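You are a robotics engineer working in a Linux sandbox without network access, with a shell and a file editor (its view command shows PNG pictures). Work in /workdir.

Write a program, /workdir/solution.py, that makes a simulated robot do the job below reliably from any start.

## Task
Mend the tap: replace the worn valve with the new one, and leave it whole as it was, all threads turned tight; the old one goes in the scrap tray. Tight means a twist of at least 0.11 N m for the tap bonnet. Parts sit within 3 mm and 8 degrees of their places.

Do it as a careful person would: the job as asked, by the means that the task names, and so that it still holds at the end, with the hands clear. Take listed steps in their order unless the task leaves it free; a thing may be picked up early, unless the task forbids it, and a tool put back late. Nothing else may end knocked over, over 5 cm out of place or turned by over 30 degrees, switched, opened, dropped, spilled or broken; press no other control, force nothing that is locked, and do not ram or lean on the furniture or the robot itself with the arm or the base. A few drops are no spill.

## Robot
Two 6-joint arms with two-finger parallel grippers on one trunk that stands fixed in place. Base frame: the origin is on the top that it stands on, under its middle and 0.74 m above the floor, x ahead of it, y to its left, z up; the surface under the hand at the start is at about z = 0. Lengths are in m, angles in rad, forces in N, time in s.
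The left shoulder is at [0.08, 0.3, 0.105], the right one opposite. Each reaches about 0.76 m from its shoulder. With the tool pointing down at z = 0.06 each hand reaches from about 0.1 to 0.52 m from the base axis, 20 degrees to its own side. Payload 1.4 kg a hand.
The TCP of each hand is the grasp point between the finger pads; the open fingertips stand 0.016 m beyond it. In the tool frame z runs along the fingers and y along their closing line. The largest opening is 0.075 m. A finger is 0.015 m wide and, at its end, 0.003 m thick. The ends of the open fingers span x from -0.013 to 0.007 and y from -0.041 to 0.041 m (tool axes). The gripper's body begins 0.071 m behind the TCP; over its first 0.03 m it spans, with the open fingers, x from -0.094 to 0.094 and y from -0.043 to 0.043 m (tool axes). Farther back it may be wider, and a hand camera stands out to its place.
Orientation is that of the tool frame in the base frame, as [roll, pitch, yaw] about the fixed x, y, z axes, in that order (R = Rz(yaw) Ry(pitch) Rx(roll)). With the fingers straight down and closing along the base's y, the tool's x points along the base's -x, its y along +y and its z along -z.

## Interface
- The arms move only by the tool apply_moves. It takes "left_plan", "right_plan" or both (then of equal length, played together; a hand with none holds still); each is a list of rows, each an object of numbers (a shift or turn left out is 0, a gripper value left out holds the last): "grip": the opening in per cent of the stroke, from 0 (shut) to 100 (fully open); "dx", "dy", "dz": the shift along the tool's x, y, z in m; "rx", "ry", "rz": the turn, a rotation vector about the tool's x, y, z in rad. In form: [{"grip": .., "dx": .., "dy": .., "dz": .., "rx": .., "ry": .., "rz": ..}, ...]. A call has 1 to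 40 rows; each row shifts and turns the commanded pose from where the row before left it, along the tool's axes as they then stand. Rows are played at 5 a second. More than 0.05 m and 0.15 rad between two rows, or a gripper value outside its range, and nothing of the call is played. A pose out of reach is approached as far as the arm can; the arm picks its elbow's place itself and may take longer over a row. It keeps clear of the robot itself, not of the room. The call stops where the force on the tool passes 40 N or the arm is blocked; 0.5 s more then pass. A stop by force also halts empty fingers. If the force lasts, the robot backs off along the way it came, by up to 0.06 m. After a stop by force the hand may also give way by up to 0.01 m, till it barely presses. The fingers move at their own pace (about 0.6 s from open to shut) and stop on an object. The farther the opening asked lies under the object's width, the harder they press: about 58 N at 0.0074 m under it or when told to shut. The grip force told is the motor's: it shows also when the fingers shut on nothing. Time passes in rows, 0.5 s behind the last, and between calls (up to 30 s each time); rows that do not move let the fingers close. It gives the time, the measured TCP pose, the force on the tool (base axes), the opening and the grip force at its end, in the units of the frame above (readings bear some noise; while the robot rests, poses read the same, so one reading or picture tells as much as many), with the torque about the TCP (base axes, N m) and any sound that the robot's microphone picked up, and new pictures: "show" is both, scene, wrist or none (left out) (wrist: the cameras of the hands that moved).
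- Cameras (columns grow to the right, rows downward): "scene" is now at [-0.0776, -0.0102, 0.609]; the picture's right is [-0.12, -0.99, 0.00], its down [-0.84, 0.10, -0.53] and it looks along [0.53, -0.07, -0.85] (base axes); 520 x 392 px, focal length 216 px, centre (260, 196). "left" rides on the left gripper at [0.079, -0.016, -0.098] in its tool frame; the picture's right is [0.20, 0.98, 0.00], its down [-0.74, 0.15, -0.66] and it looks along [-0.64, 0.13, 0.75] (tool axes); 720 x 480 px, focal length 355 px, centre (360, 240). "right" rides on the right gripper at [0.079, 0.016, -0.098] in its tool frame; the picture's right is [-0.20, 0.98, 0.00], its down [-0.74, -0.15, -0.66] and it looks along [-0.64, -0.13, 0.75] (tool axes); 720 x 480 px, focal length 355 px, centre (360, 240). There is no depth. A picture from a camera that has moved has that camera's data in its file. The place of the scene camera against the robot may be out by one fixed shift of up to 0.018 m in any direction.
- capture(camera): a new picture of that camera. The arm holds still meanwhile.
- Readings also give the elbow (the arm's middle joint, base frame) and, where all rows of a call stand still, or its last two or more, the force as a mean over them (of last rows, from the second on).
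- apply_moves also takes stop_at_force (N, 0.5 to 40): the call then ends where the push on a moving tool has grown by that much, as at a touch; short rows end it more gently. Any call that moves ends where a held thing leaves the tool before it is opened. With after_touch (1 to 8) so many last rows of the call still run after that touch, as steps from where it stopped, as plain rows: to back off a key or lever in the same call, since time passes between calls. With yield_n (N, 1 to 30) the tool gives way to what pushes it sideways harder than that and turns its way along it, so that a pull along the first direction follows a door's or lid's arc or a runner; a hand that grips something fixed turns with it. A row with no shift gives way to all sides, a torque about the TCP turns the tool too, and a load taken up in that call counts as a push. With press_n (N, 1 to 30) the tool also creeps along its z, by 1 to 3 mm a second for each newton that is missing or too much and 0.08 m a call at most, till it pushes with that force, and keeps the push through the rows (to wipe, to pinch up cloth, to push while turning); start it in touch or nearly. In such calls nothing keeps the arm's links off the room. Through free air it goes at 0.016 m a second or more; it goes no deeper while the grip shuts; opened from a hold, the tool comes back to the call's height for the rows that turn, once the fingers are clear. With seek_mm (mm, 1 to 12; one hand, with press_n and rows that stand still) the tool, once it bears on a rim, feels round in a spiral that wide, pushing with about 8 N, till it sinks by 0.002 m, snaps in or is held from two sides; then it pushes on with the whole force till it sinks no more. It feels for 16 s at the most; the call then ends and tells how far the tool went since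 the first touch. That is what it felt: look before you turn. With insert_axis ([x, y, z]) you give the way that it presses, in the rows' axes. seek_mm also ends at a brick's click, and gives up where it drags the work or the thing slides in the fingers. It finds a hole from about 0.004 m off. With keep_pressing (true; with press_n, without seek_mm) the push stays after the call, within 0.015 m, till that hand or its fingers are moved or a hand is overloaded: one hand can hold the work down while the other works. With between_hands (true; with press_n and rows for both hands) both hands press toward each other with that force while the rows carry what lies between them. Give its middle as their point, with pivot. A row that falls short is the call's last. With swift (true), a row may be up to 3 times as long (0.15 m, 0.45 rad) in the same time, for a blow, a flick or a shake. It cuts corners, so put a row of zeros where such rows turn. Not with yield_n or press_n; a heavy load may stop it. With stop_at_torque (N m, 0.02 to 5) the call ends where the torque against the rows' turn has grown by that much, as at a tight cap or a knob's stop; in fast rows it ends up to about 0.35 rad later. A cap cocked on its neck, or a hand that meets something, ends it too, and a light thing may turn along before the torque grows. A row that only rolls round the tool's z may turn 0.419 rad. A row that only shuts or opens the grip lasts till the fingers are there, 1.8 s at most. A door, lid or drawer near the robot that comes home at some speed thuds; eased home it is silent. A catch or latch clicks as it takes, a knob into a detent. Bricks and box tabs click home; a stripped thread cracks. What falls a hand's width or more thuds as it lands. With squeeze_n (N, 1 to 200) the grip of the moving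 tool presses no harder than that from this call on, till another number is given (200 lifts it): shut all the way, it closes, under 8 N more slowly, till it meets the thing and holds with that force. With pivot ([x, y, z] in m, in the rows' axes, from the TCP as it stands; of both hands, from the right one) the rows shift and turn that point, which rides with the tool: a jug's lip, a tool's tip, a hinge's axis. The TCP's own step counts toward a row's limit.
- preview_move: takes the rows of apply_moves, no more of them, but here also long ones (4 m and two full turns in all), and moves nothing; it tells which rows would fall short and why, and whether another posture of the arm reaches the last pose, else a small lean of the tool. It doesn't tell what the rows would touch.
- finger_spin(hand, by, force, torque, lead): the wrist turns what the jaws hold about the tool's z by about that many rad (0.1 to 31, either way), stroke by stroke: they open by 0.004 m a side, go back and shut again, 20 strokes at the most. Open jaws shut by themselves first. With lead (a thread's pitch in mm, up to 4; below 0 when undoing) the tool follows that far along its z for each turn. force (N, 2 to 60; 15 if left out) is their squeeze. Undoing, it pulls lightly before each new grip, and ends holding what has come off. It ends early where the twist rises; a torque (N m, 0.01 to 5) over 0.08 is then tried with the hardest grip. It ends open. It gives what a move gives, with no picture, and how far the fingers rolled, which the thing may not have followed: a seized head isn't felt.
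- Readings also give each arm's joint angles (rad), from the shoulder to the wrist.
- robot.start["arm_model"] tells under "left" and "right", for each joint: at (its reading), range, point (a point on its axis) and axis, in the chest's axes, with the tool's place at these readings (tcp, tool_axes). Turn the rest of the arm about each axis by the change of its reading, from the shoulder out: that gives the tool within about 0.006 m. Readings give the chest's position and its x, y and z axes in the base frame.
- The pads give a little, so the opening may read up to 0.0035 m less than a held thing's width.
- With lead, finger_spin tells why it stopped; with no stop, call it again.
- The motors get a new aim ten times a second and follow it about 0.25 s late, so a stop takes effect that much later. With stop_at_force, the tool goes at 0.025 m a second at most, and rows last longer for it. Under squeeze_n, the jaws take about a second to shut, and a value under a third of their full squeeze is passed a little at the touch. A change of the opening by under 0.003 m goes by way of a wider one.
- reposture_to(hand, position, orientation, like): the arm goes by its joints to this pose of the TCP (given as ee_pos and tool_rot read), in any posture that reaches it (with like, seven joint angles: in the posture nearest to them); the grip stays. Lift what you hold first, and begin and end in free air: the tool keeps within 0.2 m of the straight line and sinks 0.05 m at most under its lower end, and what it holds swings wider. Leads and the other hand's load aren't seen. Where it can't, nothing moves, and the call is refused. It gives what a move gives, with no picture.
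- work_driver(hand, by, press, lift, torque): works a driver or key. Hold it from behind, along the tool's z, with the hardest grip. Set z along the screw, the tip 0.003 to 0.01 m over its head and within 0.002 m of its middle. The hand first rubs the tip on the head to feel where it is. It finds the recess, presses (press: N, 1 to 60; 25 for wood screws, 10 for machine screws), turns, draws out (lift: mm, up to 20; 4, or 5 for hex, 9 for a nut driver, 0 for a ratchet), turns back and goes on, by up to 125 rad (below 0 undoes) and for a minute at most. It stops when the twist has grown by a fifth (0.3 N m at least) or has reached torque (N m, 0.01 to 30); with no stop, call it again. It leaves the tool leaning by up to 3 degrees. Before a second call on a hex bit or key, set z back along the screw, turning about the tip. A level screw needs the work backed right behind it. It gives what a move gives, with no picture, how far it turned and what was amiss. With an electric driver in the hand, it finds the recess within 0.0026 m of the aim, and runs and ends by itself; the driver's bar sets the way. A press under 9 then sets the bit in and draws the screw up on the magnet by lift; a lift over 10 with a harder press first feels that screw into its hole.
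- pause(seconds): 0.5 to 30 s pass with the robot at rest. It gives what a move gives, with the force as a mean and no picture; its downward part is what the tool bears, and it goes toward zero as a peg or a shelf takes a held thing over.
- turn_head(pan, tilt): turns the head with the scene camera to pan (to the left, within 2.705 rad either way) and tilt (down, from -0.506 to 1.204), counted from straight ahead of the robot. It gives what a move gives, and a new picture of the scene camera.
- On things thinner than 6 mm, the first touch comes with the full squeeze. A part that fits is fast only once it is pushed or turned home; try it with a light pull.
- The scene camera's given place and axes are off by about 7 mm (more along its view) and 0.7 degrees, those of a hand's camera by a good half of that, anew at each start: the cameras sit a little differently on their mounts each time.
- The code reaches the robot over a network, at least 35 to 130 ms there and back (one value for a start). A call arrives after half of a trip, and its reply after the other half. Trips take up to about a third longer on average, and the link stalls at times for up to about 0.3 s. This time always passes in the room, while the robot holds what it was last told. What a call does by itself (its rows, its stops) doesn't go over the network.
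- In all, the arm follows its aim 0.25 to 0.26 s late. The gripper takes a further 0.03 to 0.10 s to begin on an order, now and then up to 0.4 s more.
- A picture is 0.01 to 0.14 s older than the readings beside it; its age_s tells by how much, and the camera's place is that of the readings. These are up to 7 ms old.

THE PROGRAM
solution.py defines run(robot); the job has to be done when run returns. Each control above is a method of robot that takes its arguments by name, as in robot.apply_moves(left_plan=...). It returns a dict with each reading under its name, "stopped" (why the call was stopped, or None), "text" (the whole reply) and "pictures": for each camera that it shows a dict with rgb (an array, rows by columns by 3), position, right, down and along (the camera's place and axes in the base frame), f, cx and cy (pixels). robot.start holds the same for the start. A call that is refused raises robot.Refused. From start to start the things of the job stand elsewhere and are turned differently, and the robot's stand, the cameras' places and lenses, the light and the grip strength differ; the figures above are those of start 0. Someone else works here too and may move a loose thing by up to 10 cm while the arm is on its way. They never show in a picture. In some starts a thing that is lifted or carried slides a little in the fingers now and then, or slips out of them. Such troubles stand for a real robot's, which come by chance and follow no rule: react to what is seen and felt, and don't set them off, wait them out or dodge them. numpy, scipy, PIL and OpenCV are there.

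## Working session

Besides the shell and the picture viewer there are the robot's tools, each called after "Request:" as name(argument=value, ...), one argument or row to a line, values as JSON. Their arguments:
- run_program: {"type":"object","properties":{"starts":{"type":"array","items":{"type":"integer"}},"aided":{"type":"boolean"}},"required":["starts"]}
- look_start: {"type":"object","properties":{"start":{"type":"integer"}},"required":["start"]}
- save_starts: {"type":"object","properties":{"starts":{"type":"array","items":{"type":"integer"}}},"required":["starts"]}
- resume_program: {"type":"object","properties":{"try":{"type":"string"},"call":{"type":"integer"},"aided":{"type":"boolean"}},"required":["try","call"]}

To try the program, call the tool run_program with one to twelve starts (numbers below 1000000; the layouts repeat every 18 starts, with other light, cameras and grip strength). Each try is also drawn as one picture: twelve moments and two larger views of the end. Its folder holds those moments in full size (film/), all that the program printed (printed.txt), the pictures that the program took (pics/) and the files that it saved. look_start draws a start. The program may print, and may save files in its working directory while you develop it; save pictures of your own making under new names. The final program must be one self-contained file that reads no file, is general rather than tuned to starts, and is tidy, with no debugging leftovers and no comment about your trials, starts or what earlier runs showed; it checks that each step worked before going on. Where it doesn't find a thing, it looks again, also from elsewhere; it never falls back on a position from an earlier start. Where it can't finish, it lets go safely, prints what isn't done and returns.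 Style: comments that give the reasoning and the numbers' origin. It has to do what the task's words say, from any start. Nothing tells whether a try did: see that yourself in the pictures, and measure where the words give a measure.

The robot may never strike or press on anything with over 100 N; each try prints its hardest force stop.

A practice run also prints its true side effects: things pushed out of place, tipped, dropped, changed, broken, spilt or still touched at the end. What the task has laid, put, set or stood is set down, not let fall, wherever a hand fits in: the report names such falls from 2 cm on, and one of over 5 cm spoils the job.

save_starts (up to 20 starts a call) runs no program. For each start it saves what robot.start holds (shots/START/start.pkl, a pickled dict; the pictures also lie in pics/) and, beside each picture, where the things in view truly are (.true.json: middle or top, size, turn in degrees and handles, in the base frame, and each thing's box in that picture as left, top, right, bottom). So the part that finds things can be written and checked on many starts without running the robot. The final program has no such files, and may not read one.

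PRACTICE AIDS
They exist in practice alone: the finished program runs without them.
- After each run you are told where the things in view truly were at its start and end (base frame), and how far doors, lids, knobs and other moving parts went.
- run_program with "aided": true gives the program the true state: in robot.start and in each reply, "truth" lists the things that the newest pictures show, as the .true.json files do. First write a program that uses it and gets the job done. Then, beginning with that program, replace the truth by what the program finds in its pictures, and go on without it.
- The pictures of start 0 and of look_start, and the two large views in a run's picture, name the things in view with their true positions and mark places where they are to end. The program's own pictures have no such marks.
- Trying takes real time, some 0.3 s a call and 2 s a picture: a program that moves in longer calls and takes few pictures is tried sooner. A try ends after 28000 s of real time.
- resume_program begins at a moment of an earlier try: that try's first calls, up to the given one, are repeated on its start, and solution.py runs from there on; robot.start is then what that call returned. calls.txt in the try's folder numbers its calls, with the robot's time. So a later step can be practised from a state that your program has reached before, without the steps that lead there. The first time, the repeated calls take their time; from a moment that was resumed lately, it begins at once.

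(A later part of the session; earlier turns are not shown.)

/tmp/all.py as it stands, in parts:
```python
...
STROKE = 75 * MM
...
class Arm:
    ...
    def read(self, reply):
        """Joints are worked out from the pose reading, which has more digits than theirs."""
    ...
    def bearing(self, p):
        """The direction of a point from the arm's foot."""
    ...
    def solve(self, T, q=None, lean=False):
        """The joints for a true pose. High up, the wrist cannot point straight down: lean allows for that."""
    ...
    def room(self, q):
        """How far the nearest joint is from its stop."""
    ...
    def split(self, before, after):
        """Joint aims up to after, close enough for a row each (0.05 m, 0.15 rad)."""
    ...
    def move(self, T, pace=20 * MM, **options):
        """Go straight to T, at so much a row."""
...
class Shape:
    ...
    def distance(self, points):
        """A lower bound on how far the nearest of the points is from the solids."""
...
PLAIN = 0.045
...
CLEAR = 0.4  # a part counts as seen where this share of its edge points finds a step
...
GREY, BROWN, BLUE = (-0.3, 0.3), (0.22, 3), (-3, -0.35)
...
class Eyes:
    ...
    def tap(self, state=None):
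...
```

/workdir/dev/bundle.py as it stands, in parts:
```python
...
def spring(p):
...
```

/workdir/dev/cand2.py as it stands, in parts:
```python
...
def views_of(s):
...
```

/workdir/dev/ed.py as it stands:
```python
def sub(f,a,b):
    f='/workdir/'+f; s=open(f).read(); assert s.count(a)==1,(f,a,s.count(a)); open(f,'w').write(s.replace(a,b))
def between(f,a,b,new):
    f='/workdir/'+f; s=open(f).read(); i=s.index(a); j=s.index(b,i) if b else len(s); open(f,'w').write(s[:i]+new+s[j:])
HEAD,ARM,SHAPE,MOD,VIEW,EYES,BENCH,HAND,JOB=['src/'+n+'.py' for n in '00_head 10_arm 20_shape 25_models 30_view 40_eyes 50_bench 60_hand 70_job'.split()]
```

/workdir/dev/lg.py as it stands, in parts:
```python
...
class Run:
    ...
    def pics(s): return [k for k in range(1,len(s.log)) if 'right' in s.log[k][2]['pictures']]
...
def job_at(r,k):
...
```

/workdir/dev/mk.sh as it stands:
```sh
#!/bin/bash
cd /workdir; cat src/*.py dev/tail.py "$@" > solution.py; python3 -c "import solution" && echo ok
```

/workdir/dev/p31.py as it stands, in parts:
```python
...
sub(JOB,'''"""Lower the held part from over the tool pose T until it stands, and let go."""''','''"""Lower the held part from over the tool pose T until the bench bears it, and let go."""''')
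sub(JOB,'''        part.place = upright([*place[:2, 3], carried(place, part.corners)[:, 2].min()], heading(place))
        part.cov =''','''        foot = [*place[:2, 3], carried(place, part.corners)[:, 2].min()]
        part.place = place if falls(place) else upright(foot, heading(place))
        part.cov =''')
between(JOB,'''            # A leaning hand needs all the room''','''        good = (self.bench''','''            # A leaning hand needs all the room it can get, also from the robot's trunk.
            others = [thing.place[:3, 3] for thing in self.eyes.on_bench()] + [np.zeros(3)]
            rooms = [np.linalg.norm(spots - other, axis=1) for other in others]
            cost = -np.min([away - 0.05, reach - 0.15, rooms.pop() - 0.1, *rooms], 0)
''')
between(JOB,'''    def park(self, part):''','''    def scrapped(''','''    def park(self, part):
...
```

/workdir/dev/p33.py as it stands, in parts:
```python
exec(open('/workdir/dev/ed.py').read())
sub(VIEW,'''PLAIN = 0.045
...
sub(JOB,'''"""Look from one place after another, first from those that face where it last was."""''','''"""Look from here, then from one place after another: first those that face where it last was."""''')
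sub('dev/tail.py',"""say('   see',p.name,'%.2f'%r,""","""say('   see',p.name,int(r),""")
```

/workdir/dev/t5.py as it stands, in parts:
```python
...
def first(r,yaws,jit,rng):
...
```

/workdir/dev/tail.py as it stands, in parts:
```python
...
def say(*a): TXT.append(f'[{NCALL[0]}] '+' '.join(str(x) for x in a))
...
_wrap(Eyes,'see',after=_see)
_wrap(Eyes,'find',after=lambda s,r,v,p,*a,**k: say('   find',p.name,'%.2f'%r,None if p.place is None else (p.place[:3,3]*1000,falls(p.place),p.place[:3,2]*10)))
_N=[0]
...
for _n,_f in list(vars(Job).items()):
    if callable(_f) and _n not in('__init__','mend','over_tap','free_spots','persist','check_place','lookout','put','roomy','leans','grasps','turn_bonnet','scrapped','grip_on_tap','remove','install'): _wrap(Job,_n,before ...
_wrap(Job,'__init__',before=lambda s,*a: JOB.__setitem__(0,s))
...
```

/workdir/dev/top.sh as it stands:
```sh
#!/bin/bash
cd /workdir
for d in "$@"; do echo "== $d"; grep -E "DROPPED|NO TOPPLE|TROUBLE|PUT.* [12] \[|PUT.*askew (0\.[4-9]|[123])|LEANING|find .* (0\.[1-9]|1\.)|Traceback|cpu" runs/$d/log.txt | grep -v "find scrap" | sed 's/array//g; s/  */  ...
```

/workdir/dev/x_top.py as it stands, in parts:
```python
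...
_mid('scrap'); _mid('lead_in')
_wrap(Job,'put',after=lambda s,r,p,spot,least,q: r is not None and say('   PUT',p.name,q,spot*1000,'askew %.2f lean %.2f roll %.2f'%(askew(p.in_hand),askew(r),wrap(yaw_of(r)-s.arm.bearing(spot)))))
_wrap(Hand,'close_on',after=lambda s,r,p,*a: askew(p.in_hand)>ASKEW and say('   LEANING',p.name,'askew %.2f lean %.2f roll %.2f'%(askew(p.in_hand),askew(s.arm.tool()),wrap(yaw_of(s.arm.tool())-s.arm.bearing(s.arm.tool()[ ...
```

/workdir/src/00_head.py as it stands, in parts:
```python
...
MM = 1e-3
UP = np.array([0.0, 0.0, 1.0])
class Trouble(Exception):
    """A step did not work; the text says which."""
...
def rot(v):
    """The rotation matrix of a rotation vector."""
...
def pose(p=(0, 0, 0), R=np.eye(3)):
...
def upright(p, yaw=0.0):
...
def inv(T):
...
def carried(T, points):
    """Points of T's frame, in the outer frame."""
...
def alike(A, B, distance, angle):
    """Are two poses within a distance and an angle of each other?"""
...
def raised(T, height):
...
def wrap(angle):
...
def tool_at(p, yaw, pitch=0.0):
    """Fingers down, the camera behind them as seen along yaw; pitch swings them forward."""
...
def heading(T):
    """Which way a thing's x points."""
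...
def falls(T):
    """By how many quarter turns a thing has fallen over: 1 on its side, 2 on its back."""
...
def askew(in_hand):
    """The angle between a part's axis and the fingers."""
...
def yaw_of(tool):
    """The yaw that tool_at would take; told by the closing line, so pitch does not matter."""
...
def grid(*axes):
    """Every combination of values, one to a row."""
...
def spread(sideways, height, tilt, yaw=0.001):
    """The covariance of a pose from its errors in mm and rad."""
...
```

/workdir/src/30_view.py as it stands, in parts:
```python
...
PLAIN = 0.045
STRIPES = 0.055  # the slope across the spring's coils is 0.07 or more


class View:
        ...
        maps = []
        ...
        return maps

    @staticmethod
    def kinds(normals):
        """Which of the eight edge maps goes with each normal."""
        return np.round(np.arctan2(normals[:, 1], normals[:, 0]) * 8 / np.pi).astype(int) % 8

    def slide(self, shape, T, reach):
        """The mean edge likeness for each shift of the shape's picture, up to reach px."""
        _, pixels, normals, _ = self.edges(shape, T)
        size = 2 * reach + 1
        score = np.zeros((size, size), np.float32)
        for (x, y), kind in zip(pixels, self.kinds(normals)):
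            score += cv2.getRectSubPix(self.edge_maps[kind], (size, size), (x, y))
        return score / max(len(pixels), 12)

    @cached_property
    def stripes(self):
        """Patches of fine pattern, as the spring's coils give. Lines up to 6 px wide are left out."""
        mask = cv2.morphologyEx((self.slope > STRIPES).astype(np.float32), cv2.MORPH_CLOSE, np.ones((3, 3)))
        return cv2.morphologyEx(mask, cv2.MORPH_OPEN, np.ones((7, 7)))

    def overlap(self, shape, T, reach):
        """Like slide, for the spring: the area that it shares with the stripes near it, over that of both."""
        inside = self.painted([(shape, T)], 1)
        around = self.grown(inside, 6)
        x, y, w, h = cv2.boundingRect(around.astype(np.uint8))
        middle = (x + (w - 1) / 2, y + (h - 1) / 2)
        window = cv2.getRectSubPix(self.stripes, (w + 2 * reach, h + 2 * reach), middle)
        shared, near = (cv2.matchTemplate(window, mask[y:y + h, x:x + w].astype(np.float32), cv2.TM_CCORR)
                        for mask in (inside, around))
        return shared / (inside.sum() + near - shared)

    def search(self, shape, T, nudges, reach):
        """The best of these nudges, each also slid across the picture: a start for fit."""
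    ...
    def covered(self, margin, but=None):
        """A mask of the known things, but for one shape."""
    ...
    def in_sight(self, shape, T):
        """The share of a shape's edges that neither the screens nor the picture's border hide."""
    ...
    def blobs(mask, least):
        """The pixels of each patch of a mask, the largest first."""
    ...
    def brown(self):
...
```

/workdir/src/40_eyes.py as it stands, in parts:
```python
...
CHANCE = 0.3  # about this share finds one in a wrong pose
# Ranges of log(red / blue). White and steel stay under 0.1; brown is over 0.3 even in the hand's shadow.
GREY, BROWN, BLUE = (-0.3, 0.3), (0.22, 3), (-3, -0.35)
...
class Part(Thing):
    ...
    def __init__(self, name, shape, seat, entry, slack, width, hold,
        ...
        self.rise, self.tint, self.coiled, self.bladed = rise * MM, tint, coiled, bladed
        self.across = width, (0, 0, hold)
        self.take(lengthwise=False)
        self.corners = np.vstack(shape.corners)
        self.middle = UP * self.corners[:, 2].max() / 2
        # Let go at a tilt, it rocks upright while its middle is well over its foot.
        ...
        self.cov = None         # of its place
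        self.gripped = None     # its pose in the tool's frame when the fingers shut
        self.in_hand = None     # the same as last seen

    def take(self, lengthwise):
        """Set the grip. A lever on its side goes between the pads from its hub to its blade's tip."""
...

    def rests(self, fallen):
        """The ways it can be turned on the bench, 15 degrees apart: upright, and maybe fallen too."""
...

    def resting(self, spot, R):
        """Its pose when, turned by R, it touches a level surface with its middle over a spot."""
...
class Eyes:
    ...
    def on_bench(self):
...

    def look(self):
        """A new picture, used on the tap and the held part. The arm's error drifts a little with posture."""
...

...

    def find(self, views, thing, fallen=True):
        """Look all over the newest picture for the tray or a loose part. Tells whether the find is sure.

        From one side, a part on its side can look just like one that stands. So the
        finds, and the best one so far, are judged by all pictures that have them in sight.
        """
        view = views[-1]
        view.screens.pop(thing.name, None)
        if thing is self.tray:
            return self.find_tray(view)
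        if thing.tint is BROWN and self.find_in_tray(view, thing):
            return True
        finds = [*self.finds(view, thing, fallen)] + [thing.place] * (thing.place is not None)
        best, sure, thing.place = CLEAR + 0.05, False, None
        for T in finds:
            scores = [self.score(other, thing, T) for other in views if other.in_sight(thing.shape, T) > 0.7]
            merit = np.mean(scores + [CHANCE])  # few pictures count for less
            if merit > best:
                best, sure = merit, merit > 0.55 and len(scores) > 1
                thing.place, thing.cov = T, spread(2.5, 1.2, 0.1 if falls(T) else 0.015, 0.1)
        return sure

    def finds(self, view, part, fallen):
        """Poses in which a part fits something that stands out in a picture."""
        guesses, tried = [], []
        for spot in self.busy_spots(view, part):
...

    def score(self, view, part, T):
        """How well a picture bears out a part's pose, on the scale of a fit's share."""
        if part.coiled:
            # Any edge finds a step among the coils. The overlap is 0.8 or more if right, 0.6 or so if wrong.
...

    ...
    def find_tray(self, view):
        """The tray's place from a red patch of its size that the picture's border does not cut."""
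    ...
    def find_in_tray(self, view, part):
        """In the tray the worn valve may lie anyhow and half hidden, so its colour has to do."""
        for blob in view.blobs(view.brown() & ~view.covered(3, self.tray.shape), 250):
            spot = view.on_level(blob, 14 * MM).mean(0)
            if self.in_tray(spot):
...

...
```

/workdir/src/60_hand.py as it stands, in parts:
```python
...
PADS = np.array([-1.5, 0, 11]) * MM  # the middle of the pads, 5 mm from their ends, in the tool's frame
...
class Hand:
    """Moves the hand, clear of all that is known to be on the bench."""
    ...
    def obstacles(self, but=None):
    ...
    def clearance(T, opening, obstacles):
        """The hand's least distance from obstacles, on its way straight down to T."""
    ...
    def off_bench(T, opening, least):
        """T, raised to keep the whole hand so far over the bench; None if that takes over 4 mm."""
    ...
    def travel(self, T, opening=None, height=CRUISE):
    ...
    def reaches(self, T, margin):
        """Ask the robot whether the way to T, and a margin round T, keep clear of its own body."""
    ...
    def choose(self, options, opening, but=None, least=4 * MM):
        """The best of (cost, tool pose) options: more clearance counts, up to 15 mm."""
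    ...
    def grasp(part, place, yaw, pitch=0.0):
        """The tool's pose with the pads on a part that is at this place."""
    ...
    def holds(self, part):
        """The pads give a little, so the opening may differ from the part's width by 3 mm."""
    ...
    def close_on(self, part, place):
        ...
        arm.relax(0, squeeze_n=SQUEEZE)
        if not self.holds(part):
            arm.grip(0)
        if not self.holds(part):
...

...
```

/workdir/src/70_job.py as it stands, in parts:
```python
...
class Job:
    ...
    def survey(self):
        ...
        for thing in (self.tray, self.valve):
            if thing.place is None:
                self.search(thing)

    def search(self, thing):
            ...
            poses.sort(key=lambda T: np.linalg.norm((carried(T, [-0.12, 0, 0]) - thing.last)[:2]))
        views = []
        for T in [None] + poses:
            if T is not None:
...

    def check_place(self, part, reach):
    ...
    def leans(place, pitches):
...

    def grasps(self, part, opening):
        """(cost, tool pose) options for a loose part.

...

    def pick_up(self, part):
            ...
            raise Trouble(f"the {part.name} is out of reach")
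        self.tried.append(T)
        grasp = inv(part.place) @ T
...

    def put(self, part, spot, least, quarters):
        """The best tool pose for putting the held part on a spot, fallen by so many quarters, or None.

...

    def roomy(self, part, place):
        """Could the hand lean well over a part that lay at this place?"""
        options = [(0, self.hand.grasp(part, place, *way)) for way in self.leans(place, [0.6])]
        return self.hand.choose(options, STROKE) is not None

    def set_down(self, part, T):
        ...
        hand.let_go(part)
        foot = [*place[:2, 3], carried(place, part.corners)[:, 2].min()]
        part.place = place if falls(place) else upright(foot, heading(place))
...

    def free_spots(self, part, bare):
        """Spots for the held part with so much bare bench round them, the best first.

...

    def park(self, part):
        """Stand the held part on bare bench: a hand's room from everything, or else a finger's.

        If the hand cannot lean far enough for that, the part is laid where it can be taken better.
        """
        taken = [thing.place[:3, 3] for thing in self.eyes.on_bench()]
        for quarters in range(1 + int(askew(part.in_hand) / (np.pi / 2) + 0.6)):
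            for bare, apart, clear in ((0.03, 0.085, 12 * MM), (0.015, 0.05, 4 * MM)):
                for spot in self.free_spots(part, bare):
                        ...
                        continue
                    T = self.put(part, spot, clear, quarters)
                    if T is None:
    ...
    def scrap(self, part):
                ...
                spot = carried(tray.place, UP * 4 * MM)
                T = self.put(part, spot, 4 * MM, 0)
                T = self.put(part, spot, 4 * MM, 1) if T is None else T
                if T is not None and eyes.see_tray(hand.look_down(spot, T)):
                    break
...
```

View /workdir/pics/a.png

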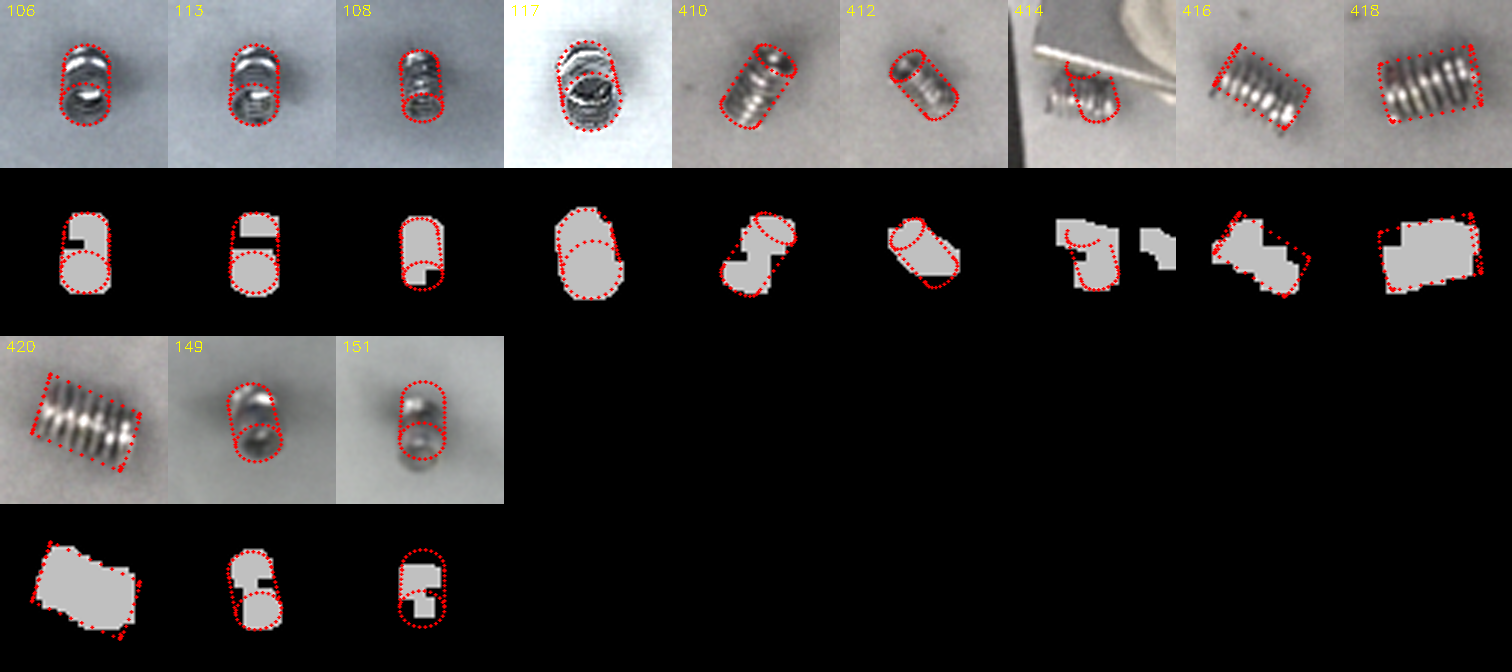

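```bash
cd /workdir; cat > /tmp/t6.py <<'E'
import os; os.environ['OMP_NUM_THREADS']=os.environ['OPENBLAS_NUM_THREADS']='1'
exec(open('/workdir/dev/cand2.py').read().split("def fname")[0])
data=[]
def keep(v,part,T,cls):
    data.append((v,part,T,cls))
for d in sorted(glob.glob('/workdir/runs/02[56]_*'))+['/workdir/runs/031_start9']:
    r=Run(os.path.basename(d)); n=0
    for k in r.pics():
        T=r.log[k][3].get('places',{}).get('spring')
        if T is None or n>=3: continue
        j,v=job_at(r,k); v.screens.pop('spring')
        if v.in_sight(j.spring.shape,T)>.95 and .2<np.linalg.norm(T[:3,3]-v.camera[:3,3])<.42: keep(v,j.spring,T,0); n+=1
for s in S:
    if s[1]=='spring' and (s[3].get('tilt') or 0)>45:
        j,part,vs=views_of(s)
        at,yaw={195:([.2885,-.1665,0],82),410:([.288,-.1625,0],92),214:([.4545,-.0085,0],100)}[s[2][0]]
        T=part.resting(np.array(at),rot(UP*np.radians(yaw))@rot([0,np.pi/2,0]))
        for v in vs:
            if v.in_sight(part.shape,T)>.7: keep(v,part,T,1)
print(len(data),sum(d[3] for d in data))
disc=lambda n: cv2.getStructuringElement(cv2.MORPH_ELLIPSE,(n,n))
for thr,c,o,m in ((.055,3,7,1),(.055,7,7,1),(.045,5,7,1),(.045,7,7,1),(.045,7,9,1),(.035,5,7,1),(.035,7,9,1),(.035,7,9,2),(.045,9,9,1)):
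    res=[[],[]]; marg=[]
    for v,part,T,cls in data:
        v.__dict__['stripes']=cv2.morphologyEx(cv2.morphologyEx((v.slope>thr).astype(np.float32),cv2.MORPH_CLOSE,disc(c)),cv2.MORPH_OPEN,disc(o))
        res[cls].append(v.overlap(part.shape,T,5).max())
        if cls:
            U=pose(R=rot(UP*.6)); W=pose(carried(T,part.middle))@U@pose(-carried(T,part.middle))@T
            marg.append(res[1][-1]-v.overlap(part.shape,W,5).max())
    print(thr,c,o,'up',np.percentile(res[0],[0,5,25,50])*100,'lying',np.percentile(res[1],[0,10,25,50])*100,'margin to 0.6 rad',np.percentile(marg,[10,50])*100)
E
timeout 560 python3 /tmp/t6.py
```

```text
85 17
0.055 3 7 up [40.5 56.9 71.1 79.7] lying [57.4 57.8 73.  74.2] margin to 0.6 rad [0.5 7.4]
0.055 7 7 up [62.7 79.9 87.4 90.1] lying [52.3 57.2 70.1 83.3] margin to 0.6 rad [-0.3 11.4]
0.045 5 7 up [67.4 80.6 87.3 90.8] lying [55.5 59.2 73.6 85.4] margin to 0.6 rad [ 0.1 10.6]
0.045 7 7 up [58.1 78.8 86.5 90. ] lying [53.  55.3 64.8 86.7] margin to 0.6 rad [-1.  10.5]
0.045 7 9 up [58.6 79.4 87.3 89.9] lying [52.  55.4 67.9 86.2] margin to 0.6 rad [-0.5  9.8]
0.035 5 7 up [62.7 76.1 80.9 85.2] lying [52.8 56.3 69.2 80.4] margin to 0.6 rad [0.7 7. ]
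0.035 7 9 up [56.  75.7 80.2 84.6] lying [50.6 52.  54.5 80.2] margin to 0.6 rad [-0.1  6.7]
0.035 7 9 up [56.  75.7 80.2 84.6] lying [50.6 52.  54.5 80.2] margin to 0.6 rad [-0.1  6.7]
0.045 9 9 up [57.2 76.8 86.6 89.7] lying [51.8 52.5 54.5 85. ] margin to 0.6 rad [-1.   8.4]
```

```bash
cd /workdir; cat > dev/p34.py <<'E'
exec(open('/workdir/dev/ed.py').read())
sub(VIEW,'''STRIPES = 0.055  # the slope across the spring's coils is 0.07 or more
''','')
sub(EYES,'''# Ranges of log''','''STRIPES = 0.055  # the slope across the spring's coils is 0.07 or more
# Ranges of log''')
between(VIEW,'''        """Patches of fine pattern''','''    def overlap(''','''        """Unknown patches of fine pattern, as the spring's coils give; not lines up to 6 px wide."""
        mask = ((self.slope > PLAIN) & ~self.covered(2)).astype(np.float32)
        for step, size in ((cv2.MORPH_CLOSE, 5), (cv2.MORPH_OPEN, 7)):
            mask = cv2.morphologyEx(mask, step, cv2.getStructuringElement(cv2.MORPH_ELLIPSE, (size, size)))
        return mask

''')
between(EYES,'    def find(self, views, thing','    def finds(','''    def find(self, views, thing, fallen=True):
        """Look for the tray or a loose part in one picture after another, until the find is sure.

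        From one side, a part on its side can look just like one that stands. So each find is
        judged by all pictures that have it in sight. One chance score goes into the mean,
        which makes few pictures count for less: a single one must give 0.6.
        """
        seen, finds, merit = [], [], 0.0
        for view in views:
            if self.find_tray(view) if thing is self.tray else self.find_in_tray(view, thing):
                return
            if thing is not self.tray:
                seen.append(view)
                finds += [(T, []) for T in self.finds(view, thing, fallen)]
            for T, scores in finds:
                scores += [self.score(other, thing, T) for other in seen[len(scores):]]
            if finds:
                best, scores = max(finds, key=lambda find: np.nanmean(find[1] + [CHANCE]))
                merit = np.nanmean(scores + [CHANCE])
                if merit > 0.55 and np.isfinite(scores).sum() > 1:
                    break
        if merit > 0.45:
            thing.place, thing.cov = best, spread(2.5, 1.2, 0.1 if falls(best) else 0.015, 0.1)

''')
sub(EYES,'''on the scale of a fit's share."""
''','''on the scale of a fit's share; NaN if out of sight."""
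        if view.in_sight(part.shape, T) < 0.7:
            return np.nan
''')
sub(EYES,'''        for blob in view.blobs(view.brown() & ~view.covered(3, self.tray.shape), 250):
''','''        for blob in view.blobs(view.brown() & ~view.covered(3, self.tray.shape), 250) * (part.tint is BROWN):
''')
between(JOB,'''        views = []
        for T in [None] + poses:''','''        if thing.place is None:
            raise Trouble(f"the {thing.name} was not''','''
        def views():
            yield self.eyes.look()
            for T in poses:
                self.hand.travel(T, None if self.eyes.held else STROKE)
                yield self.eyes.look()
        self.eyes.find(views(), thing)
''')
sub('dev/tail.py',"""say('   find',p.name,'%.2f'%r,""","""say('   find',p.name,""")
sub('dev/top.sh',"find .* (0\\.[1-9]|1\\.)","find ")
E
python3 dev/p34.py
cat > dev/ev4.py <<'E'
import os; os.environ['OMP_NUM_THREADS']=os.environ['OPENBLAS_NUM_THREADS']='1'
exec(open('/workdir/dev/cand2.py').read().split("def fname")[0])
only=sys.argv[2:]
for s in [s for s in S if not only or s[1] in only][int(sys.argv[1])::2]:
    j,part,vs=views_of(s); part.place=None; t=time.process_time(); tr=s[3]; used=[]
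    def ok(T): return T is not None and np.linalg.norm((carried(T,part.middle)-tr['centre'])[:2])<(.03 if s[1]=='lever' else .02) and falls(T)==round((tr.get('tilt') or 0)/90)
    def gen():
        for v in vs: used.append(v); yield v
    j.eyes.find(gen(),part); T=part.place
    print(s[0].replace('_start','_'),s[1],'t%d'%round((tr.get('tilt') or 0)/90),'%d/%d'%(len(used),len(vs)),'-' if T is None else 'ok' if ok(T) else 'WRONG',None if T is None else ' '.join('%d'%(100*j.eyes.score(v,part,T)) for v in used if v.in_sight(part.shape,T)>.7),'%ds'%(time.process_time()-t),flush=True)
E
(timeout 560 python3 dev/ev4.py 0 > /tmp/e0.txt 2>&1 &  timeout 560 python3 dev/ev4.py 1 > /tmp/e1.txt 2>&1; wait); cat /tmp/e0.txt /tmp/e1.txt | sort -k2,2 | paste - - - | cut -c1-220
```

```text
021_34 bonnet t1 10/10 ok 57 51 54 51 51 76s	021_34 bonnet t1 10/10 ok 59 59 50 50 51 53 82s	021_36 bonnet t0 10/10 ok 51 60 53 55 57 55 85s
024_41 bonnet t1 2/10 ok 72 71 20s	031_13 lever t2 1/1 ok 82 4s	031_2 lever t2 2/2 ok 85 5s
031_4 lever t0 1/1 ok 94 4s	031_9 lever t0 10/10 ok 53 69 11s	021_34 new valve t1 10/10 ok 62 66 70s
021_34 new valve t1 3/10 ok 64 79 24s	021_35 new valve t1 3/10 ok 77 75 25s	021_36 new valve t0 3/3 ok 63 24s
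021_37 new valve t1 2/10 ok 70 73 16s	021_37 new valve t1 2/10 ok 70 74 16s	021_37 new valve t1 2/10 ok 70 74 19s
021_37 new valve t1 2/10 ok 76 66 15s	021_37 new valve t1 2/10 ok 81 69 21s	021_37 new valve t1 5/10 ok 60 69 68 47s
022_38 new valve t0 3/3 ok 86 25s	022_40 new valve t1 3/10 ok 76 75 19s	023_41 new valve t1 5/10 ok 68 62 78 41s
024_37 new valve t1 4/10 ok 68 62 73 34s	024_41 new valve t1 4/10 ok 68 62 65 34s	021_37 spring t0 1/1 ok 82 2s
022_37 spring t0 1/1 ok 72 2s	022_38 spring t0 1/1 ok 87 2s	022_39 spring t0 1/1 ok 73 1s
023_37 spring t1 10/10 ok 52 72 51 31 67 58 27s	023_39 spring t0 1/1 ok 80 2s	024_37 spring t0 1/1 ok 78 2s
024_39 spring t0 1/1 ok 84 2s	031_2 spring t1 2/10 ok 76 80 5s	031_2 spring t1 3/10 ok 77 66 83 9s
031_9 spring t0 2/2 ok 71 75 3s	021_34 worn valve t1 10/10 ok 58 61 63 58 21s	021_37 worn valve t1 1/10 WRONG 41 0s
022_37 worn valve t1 1/10 WRONG 17 0s	022_39 worn valve t1 2/10 ok 74 89 5s	023_39 worn valve t1 2/10 ok 81 84 4s
023_42 worn valve t1 2/10 ok 79 78 5s	024_39 worn valve t1 2/10 ok 86 89 4s	024_42 worn valve t1 2/10 ok 81 75 5s
```

```bash
cd /workdir; cat > dev/p35.py <<'E'
exec(open('/workdir/dev/ed.py').read())
between(EYES,'    def find(self, views, thing','    def finds(','''    def find(self, views, part, fallen=True):
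        """Look for a loose part in one picture after another, until the find is sure.

        From one side, a part on its side can look just like one that stands. So each find is
        judged by all pictures that have it in sight. One chance score goes into the mean,
        which makes few pictures count for less: a lone picture must give 0.6.
        """
        seen, finds, merit = [], [], 0.0
        for view in views:
            if part.tint is BROWN and self.find_in_tray(view, part):
                return
            seen.append(view)
            finds += [(T, []) for T in self.finds(view, part, fallen)]
            for T, scores in finds:
                scores += [self.score(other, part, T) for other in seen[len(scores):]]
            if finds:
                best, scores = max(finds, key=lambda find: np.nanmean(find[1] + [CHANCE]))
                merit = np.nanmean(scores + [CHANCE])
                if merit > 0.55 and np.isfinite(scores).sum() > 1:
                    break
        if merit > (CLEAR if len(seen) > 1 else 0.45):
            part.place, part.cov = best, spread(2.5, 1.2, 0.1 if falls(best) else 0.015, 0.1)

''')
sub(EYES,' * (part.tint is BROWN):',':')
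sub(JOB,'''        self.eyes.find(views(), thing)
''','''        if thing is self.tray:
            any(self.eyes.find_tray(view) for view in views())
        else:
            self.eyes.find(views(), thing)
''')
E
python3 dev/p35.py
cat > dev/feas.py <<'E'
import os; os.environ['OMP_NUM_THREADS']=os.environ['OPENBLAS_NUM_THREADS']='1'
exec(open('/workdir/dev/lg.py').read())
Hand.reaches=lambda s,T,m: np.linalg.norm((T[:3,3]-s.arm.points[0])[:2])>.11
rng=np.random.default_rng(0); res={}
def any_ok(j,part,opts,width):
    o=width+9*MM; obst=j.hand.obstacles(part)
    for T in opts:
        T=j.hand.off_bench(T,o,2*MM)
        if T is not None and abs(wrap(yaw_of(T)-j.arm.bearing(T[:3,3])))<1.95 and j.hand.clearance(T,o,obst)>0 and j.arm.room(j.arm.solve(T))>.03 and j.hand.reaches(T,0): return True
    return False
for d in sorted(glob.glob('/workdir/runs/025_*'))[:8]:
    r=Run(os.path.basename(d)); ks=[k for k in r.pics() if r.log[k][3].get('parts')==['worn valve']]
    j,v=job_at(r,ks[-1]); tap=j.eyes.tap()[:3,3]
    for part in (j.lever,j.bonnet,j.spring,j.valve):
        keep=part.place; j.eyes.stack[:]={'lever':[j.worn,j.spring,j.bonnet]}.get(part.name,[j.worn])
        for ring in ((.03,.08),(.08,.14)):
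            n=0
            while n<8:
                a=rng.uniform(0,6.3); p=tap+rng.uniform(*ring)*np.array([np.cos(a),np.sin(a),0])
                RR=part.rests(True); RR=[x for x in RR if x[2,2]<.7]; T=part.resting(p,RR[rng.integers(len(RR))])
                pts=carried(T,part.corners)
                if min(sh.distance(carried(inv(pl),pts)) for sh,pl in j.hand.obstacles(part))<.001 or np.linalg.norm((p-j.arm.points[0])[:2])<.1: continue
                n+=1; part.place=T; f=falls(T); part.take(part.bladed and f==1)
                ways=j.leans(T,np.arange(7)/10); P=np.arange(-3,4)*.2
                base=any_ok(j,part,[j.hand.grasp(part,T,*w) for w in ways],part.width)
                y0=ways[0][0]
                allp=base or any_ok(j,part,[j.hand.grasp(part,T,y,q) for y in (y0,y0+np.pi) for q in P],part.width)
                off=allp or any_ok(j,part,[j.hand.grasp(part,T,y+o,q) for y in (y0,y0+np.pi) for o in (-.25,.25,-.5,.5) for q in P],part.width+(0 if f==2 else .004))
                mid=carried(T,np.array([-.013,0,.012]) if f==2 else part.middle); w={'lever':.055 if f==2 else .017,'bonnet':.042,'spring':.022,'new valve':.047}[part.name]
                end=allp or any_ok(j,part,[tool_at(mid,y,q)@pose(-PADS) for y in (y0+np.pi/2,y0-np.pi/2) for q in P],w)
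                free=off or end or any_ok(j,part,[tool_at(mid,y,q)@pose(-PADS) for y in np.arange(0,6.2,.3) for q in P],max(w,part.width))
                res.setdefault((part.name,f,ring),[]).append((base,allp,off,end,off or end,free))
        part.place=keep
for k in sorted(res): print(k,len(res[k]),'base/allpitch/offsets/endwise/both/free',np.mean(res[k],0)*100)
E
timeout 570 python3 dev/feas.py
```

```text
('bonnet', 1, (0.03, 0.08)) 64 base/allpitch/offsets/endwise/both/free [45.3 65.6 87.5 89.1 93.8 98.4]
('bonnet', 1, (0.08, 0.14)) 64 base/allpitch/offsets/endwise/both/free [84.4 89.1 93.8 96.9 98.4 98.4]
('lever', 1, (0.03, 0.08)) 49 base/allpitch/offsets/endwise/both/free [26.5 34.7 69.4 73.5 85.7 95.9]
('lever', 1, (0.08, 0.14)) 43 base/allpitch/offsets/endwise/both/free [62.8 86.  95.3 93.  95.3 95.3]
('lever', 2, (0.03, 0.08)) 15 base/allpitch/offsets/endwise/both/free [33.3 40.  66.7 53.3 66.7 80. ]
('lever', 2, (0.08, 0.14)) 21 base/allpitch/offsets/endwise/both/free [ 85.7  95.2  95.2 100.  100.  100. ]
('new valve', 1, (0.03, 0.08)) 64 base/allpitch/offsets/endwise/both/free [51.6 60.9 79.7 78.1 89.1 93.8]
('new valve', 1, (0.08, 0.14)) 64 base/allpitch/offsets/endwise/both/free [76.6 85.9 87.5 95.3 95.3 95.3]
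('spring', 1, (0.03, 0.08)) 64 base/allpitch/offsets/endwise/both/free [51.6 65.6 84.4 85.9 93.8 98.4]
('spring', 1, (0.08, 0.14)) 64 base/allpitch/offsets/endwise/both/free [ 70.3  81.2  90.6  92.2  96.9 100. ]
```

```bash
cd /workdir; cat > dev/p36.py <<'E'
exec(open('/workdir/dev/ed.py').read())
between(EYES,'''        self.across = width, (0, 0, hold)''','''        self.middle =''','''        self.across = width * MM, UP * hold * MM
        self.take()
        self.corners = np.vstack(shape.corners)
''')
sub(EYES,'''        self.gripped = None     # its pose''','''        self.taken = None       # its pose when the fingers shut
        self.gripped = None     # its pose''')
between(EYES,'''    def take(self, lengthwise):''','''    def rests(''','''    def take(self, yaw=None, square=True):
        """Set the grip: the usual one, or round all of it as it lies, for a hand at that yaw.

        square: the pads are parallel to its axis, so they will not turn it as they shut.
        """
        (self.width, self.hold), self.square = self.across, square
        if yaw is not None:
            line = rot(UP * yaw)[:, 1] @ self.place[:3, :3]
            ends = self.corners @ line
            hold = UP * 12 * MM if self.bladed else self.hold  # level with the lever's blade
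            self.width, self.hold = np.ptp(ends), hold + line * ((ends.max() + ends.min()) / 2 - hold @ line)
        # 8 mm to spare on each side, and at least enough for the camera to see between the fingers.
        self.opening = np.clip(self.width + 16 * MM, 36 * MM, STROKE)

''')
between(HAND,'''        if not self.holds(part):
            raise Trouble(f"the fingers missed''','''    def look(self):''','''        if not part.square and arm.width > 4 * MM:
            part.width = arm.width
        if not self.holds(part):
            raise Trouble(f"the fingers missed the {part.name}")
        part.in_hand = part.gripped = inv(arm.tool()) @ place
        part.in_hand[1, 3] -= part.in_hand[1, 3] + part.in_hand[1, :2] @ part.hold[:2] if part.square else 0
        part.taken, part.place, self.eyes.held = place, None, part

''')
sub(HAND,'''        part.in_hand[1, 3] -= part.in_hand[1, 3] + part.in_hand[1, :2] @ part.hold[:2] if part.square else 0
''','''        if part.square:
            part.in_hand[1, 3] = -part.in_hand[1, :2] @ part.hold[:2]  # the pads centre it
''')
between(JOB,'''    def grasps(self, part, opening):''','''        self.tried.append(T)''','''    def grips(self, part):
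        """Set one grip on a loose part after another, the best first, and give its (yaw, pitch) pairs."""
        place, pitches = part.place, np.arange(-2, 3) / 4
        part.take()
        if not falls(place):
            # More than 0.5 rad off the lever's blade, a finger would shut on that.
            turns = grid([0, np.pi], np.arange(-2, 3) / 4).sum(1) if part.bladed else np.arange(0, 6.2, 0.1)
            yield grid(heading(place) + turns, pitches)
            return
        ways = self.leans(place, np.arange(7) / 10)
        if part.bladed and falls(place) == 1:
            part.take(ways[0][0])
        yield ways
        # Where those are blocked, it is grabbed from any side, only to be laid where there is room.
        for yaw in ways[0][0] + np.array([0, 5, 1, -1, 4, -4, 2, -2]) * np.pi / 10:
            part.take(yaw, square=False)
            yield grid([yaw, yaw + np.pi], pitches)

    def grasps(self, part, ways, opening):
        """(cost, tool pose) options for a loose part.

        Most of all the fingers should be along its axis. Then the lever's blade should
        point back, the camera have a clear view, and the wrist be near its middle.
        """
        hand, place = self.hand, part.place
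        for yaw, pitch in ways:
            T = hand.off_bench(hand.grasp(part, place, yaw, pitch), opening, 2 * MM)
            if T is not None:
                cost = 6 * askew(inv(T) @ place) + 0.5 * abs(wrap(yaw - self.arm.bearing(T[:3, 3])))
                cost += 3 * (part.bladed and not falls(place)) * abs(wrap(yaw - heading(place)))
                cost += 2 * sum(alike(T, other, 10 * MM, 0.5) for other in self.tried)
                yield cost - 3 * hand.in_sight(raised(T, 0.02), part, place), T

    def approach(self, part):
        """The tool pose and opening for taking a loose part. Close to things, a narrow one may get in."""
        for ways in self.grips(part):
            for opening, clear in ((part.opening, 4 * MM), (part.width + 9 * MM, 0)):
                T = self.hand.choose(self.grasps(part, ways, opening), opening, part, clear)
                if T is not None:
                    return T, opening
        self.search(part)
        raise Trouble(f"the {part.name} is out of reach")

    def pick_up(self, part):
        """Come down on a loose part, looking on the way, for someone may move it."""
        arm, hand = self.arm, self.hand
        if part.place is None:
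            self.search(part)
        T, opening = self.approach(part)
''')
between(JOB,'''    def put(self, part, spot, least, quarters):''','''    def roomy(''','''    @staticmethod
    def postures(part):
        """Lists of (cost, rotation) in which the held part may be let go, the best list first.

        One that was taken lying needs a hand that leans far over to stand it. Where the bench is
        in the way of that, it is let go tilted and rocks upright. A lever on its back first has
        to get onto its side. Where neither can be done, the part is laid as it was found.
        """
        lean = np.arctan2(-part.in_hand[0, 2], -part.in_hand[2, 2])
        goals = [(0, part.rock)] + [(np.pi / 2, 0.25)] * (falls(part.taken) == 2)
        for goal, rock in goals * part.square:
            most = np.clip(abs(lean) - goal, 0, rock)
            yield [(20 * tilt, rot(part.in_hand[1, :3] * np.sign(lean) * (goal + tilt)))
                   for tilt in np.linspace(0, most, 1 + int(most / 0.08))]
        if falls(part.taken):
            yield [(0, part.taken[:3, :3])]

    def put(self, part, postures, spot, least):
        """The best tool pose for letting the held part go on a spot, or None."""
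        hand, bearing, options = self.hand, self.arm.bearing(spot), []
        for cost, R in postures:
            tool = hand.off_bench(part.resting(spot, R) @ inv(part.in_hand), part.opening, 0)
            for yaw in np.arange(0, 2 * np.pi, 0.3) if tool is not None else ():
                T = upright(spot, yaw) @ pose(-spot) @ tool
                if not falls(R) or part is self.worn or self.roomy(part, T @ part.in_hand):
                    # The lever is to be taken again with its blade toward the arm.
                    roll = wrap((yaw if part.bladed and not falls(R) else yaw_of(T)) - bearing)
                    options.append((cost + 0.5 * abs(roll), T))
        return hand.choose(options, part.opening, least=least)

''')
sub(JOB,'''        options = [(0, self.hand.grasp(part, place, *way)) for way in self.leans(place, [0.6])]
''','''        over = carried(place, part.middle) * [1, 1, 0] + UP * 20 * MM
        options = [(0, tool_at(over, *way)) for way in self.leans(place, [0.6])]
''')
between(JOB,'''        foot = [*place[:2, 3], carried''','''    def free_spots(''','''        part.place = upright([*place[:2, 3], carried(place, part.corners)[:, 2].min()], heading(place))
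        part.cov = spread(2, 0.5, 0.02, 0.05)
        arm.move(raised(arm.tool(), 25 * MM), pace=8 * MM)
        if falls(part.taken):
            self.search(part)  # it takes several sides to see how it has come to rest
        else:
            self.check_place(part, 6)

''')
between(JOB,'''    def park(self, part):''','''            for bare, apart, clear in''','''    def park(self, part):
        """Put the held part on bare bench: a hand's room from everything, or else a finger's."""
        taken = [thing.place[:3, 3] for thing in self.eyes.on_bench()]
        for postures in self.postures(part):
''')
sub(JOB,'T = self.put(part, spot, clear, quarters)','T = self.put(part, postures, spot, clear)')
sub(JOB,'''                T = self.put(part, spot, 4 * MM, 0)
                T = self.put(part, spot, 4 * MM, 1) if T is None else T
''','''                options = (self.put(part, postures, spot, 4 * MM) for postures in self.postures(part))
                T = next((T for T in options if T is not None), None)
''')
sub('dev/tail.py',"'leans','grasps'","'leans','grasps','grips','postures','approach'")
sub('dev/x_top.py',"lambda s,r,p,spot,least,q: r is not None and say('   PUT',p.name,q,","lambda s,r,p,ps,spot,least: r is not None and say('   PUT',p.name,falls(ps[0][1]),")
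sub('dev/x_top.py',"say('   LEANING',p.name,","say('   LEANING',p.name,'square' if p.square else 'ANY',s.arm.width,")
E
python3 dev/p36.py; dev/mk.sh dev/x_top.py; awk 'length>110{print FILENAME": "FNR}' src/*.py
```

```text
ok
src/40_eyes.py: 321
```

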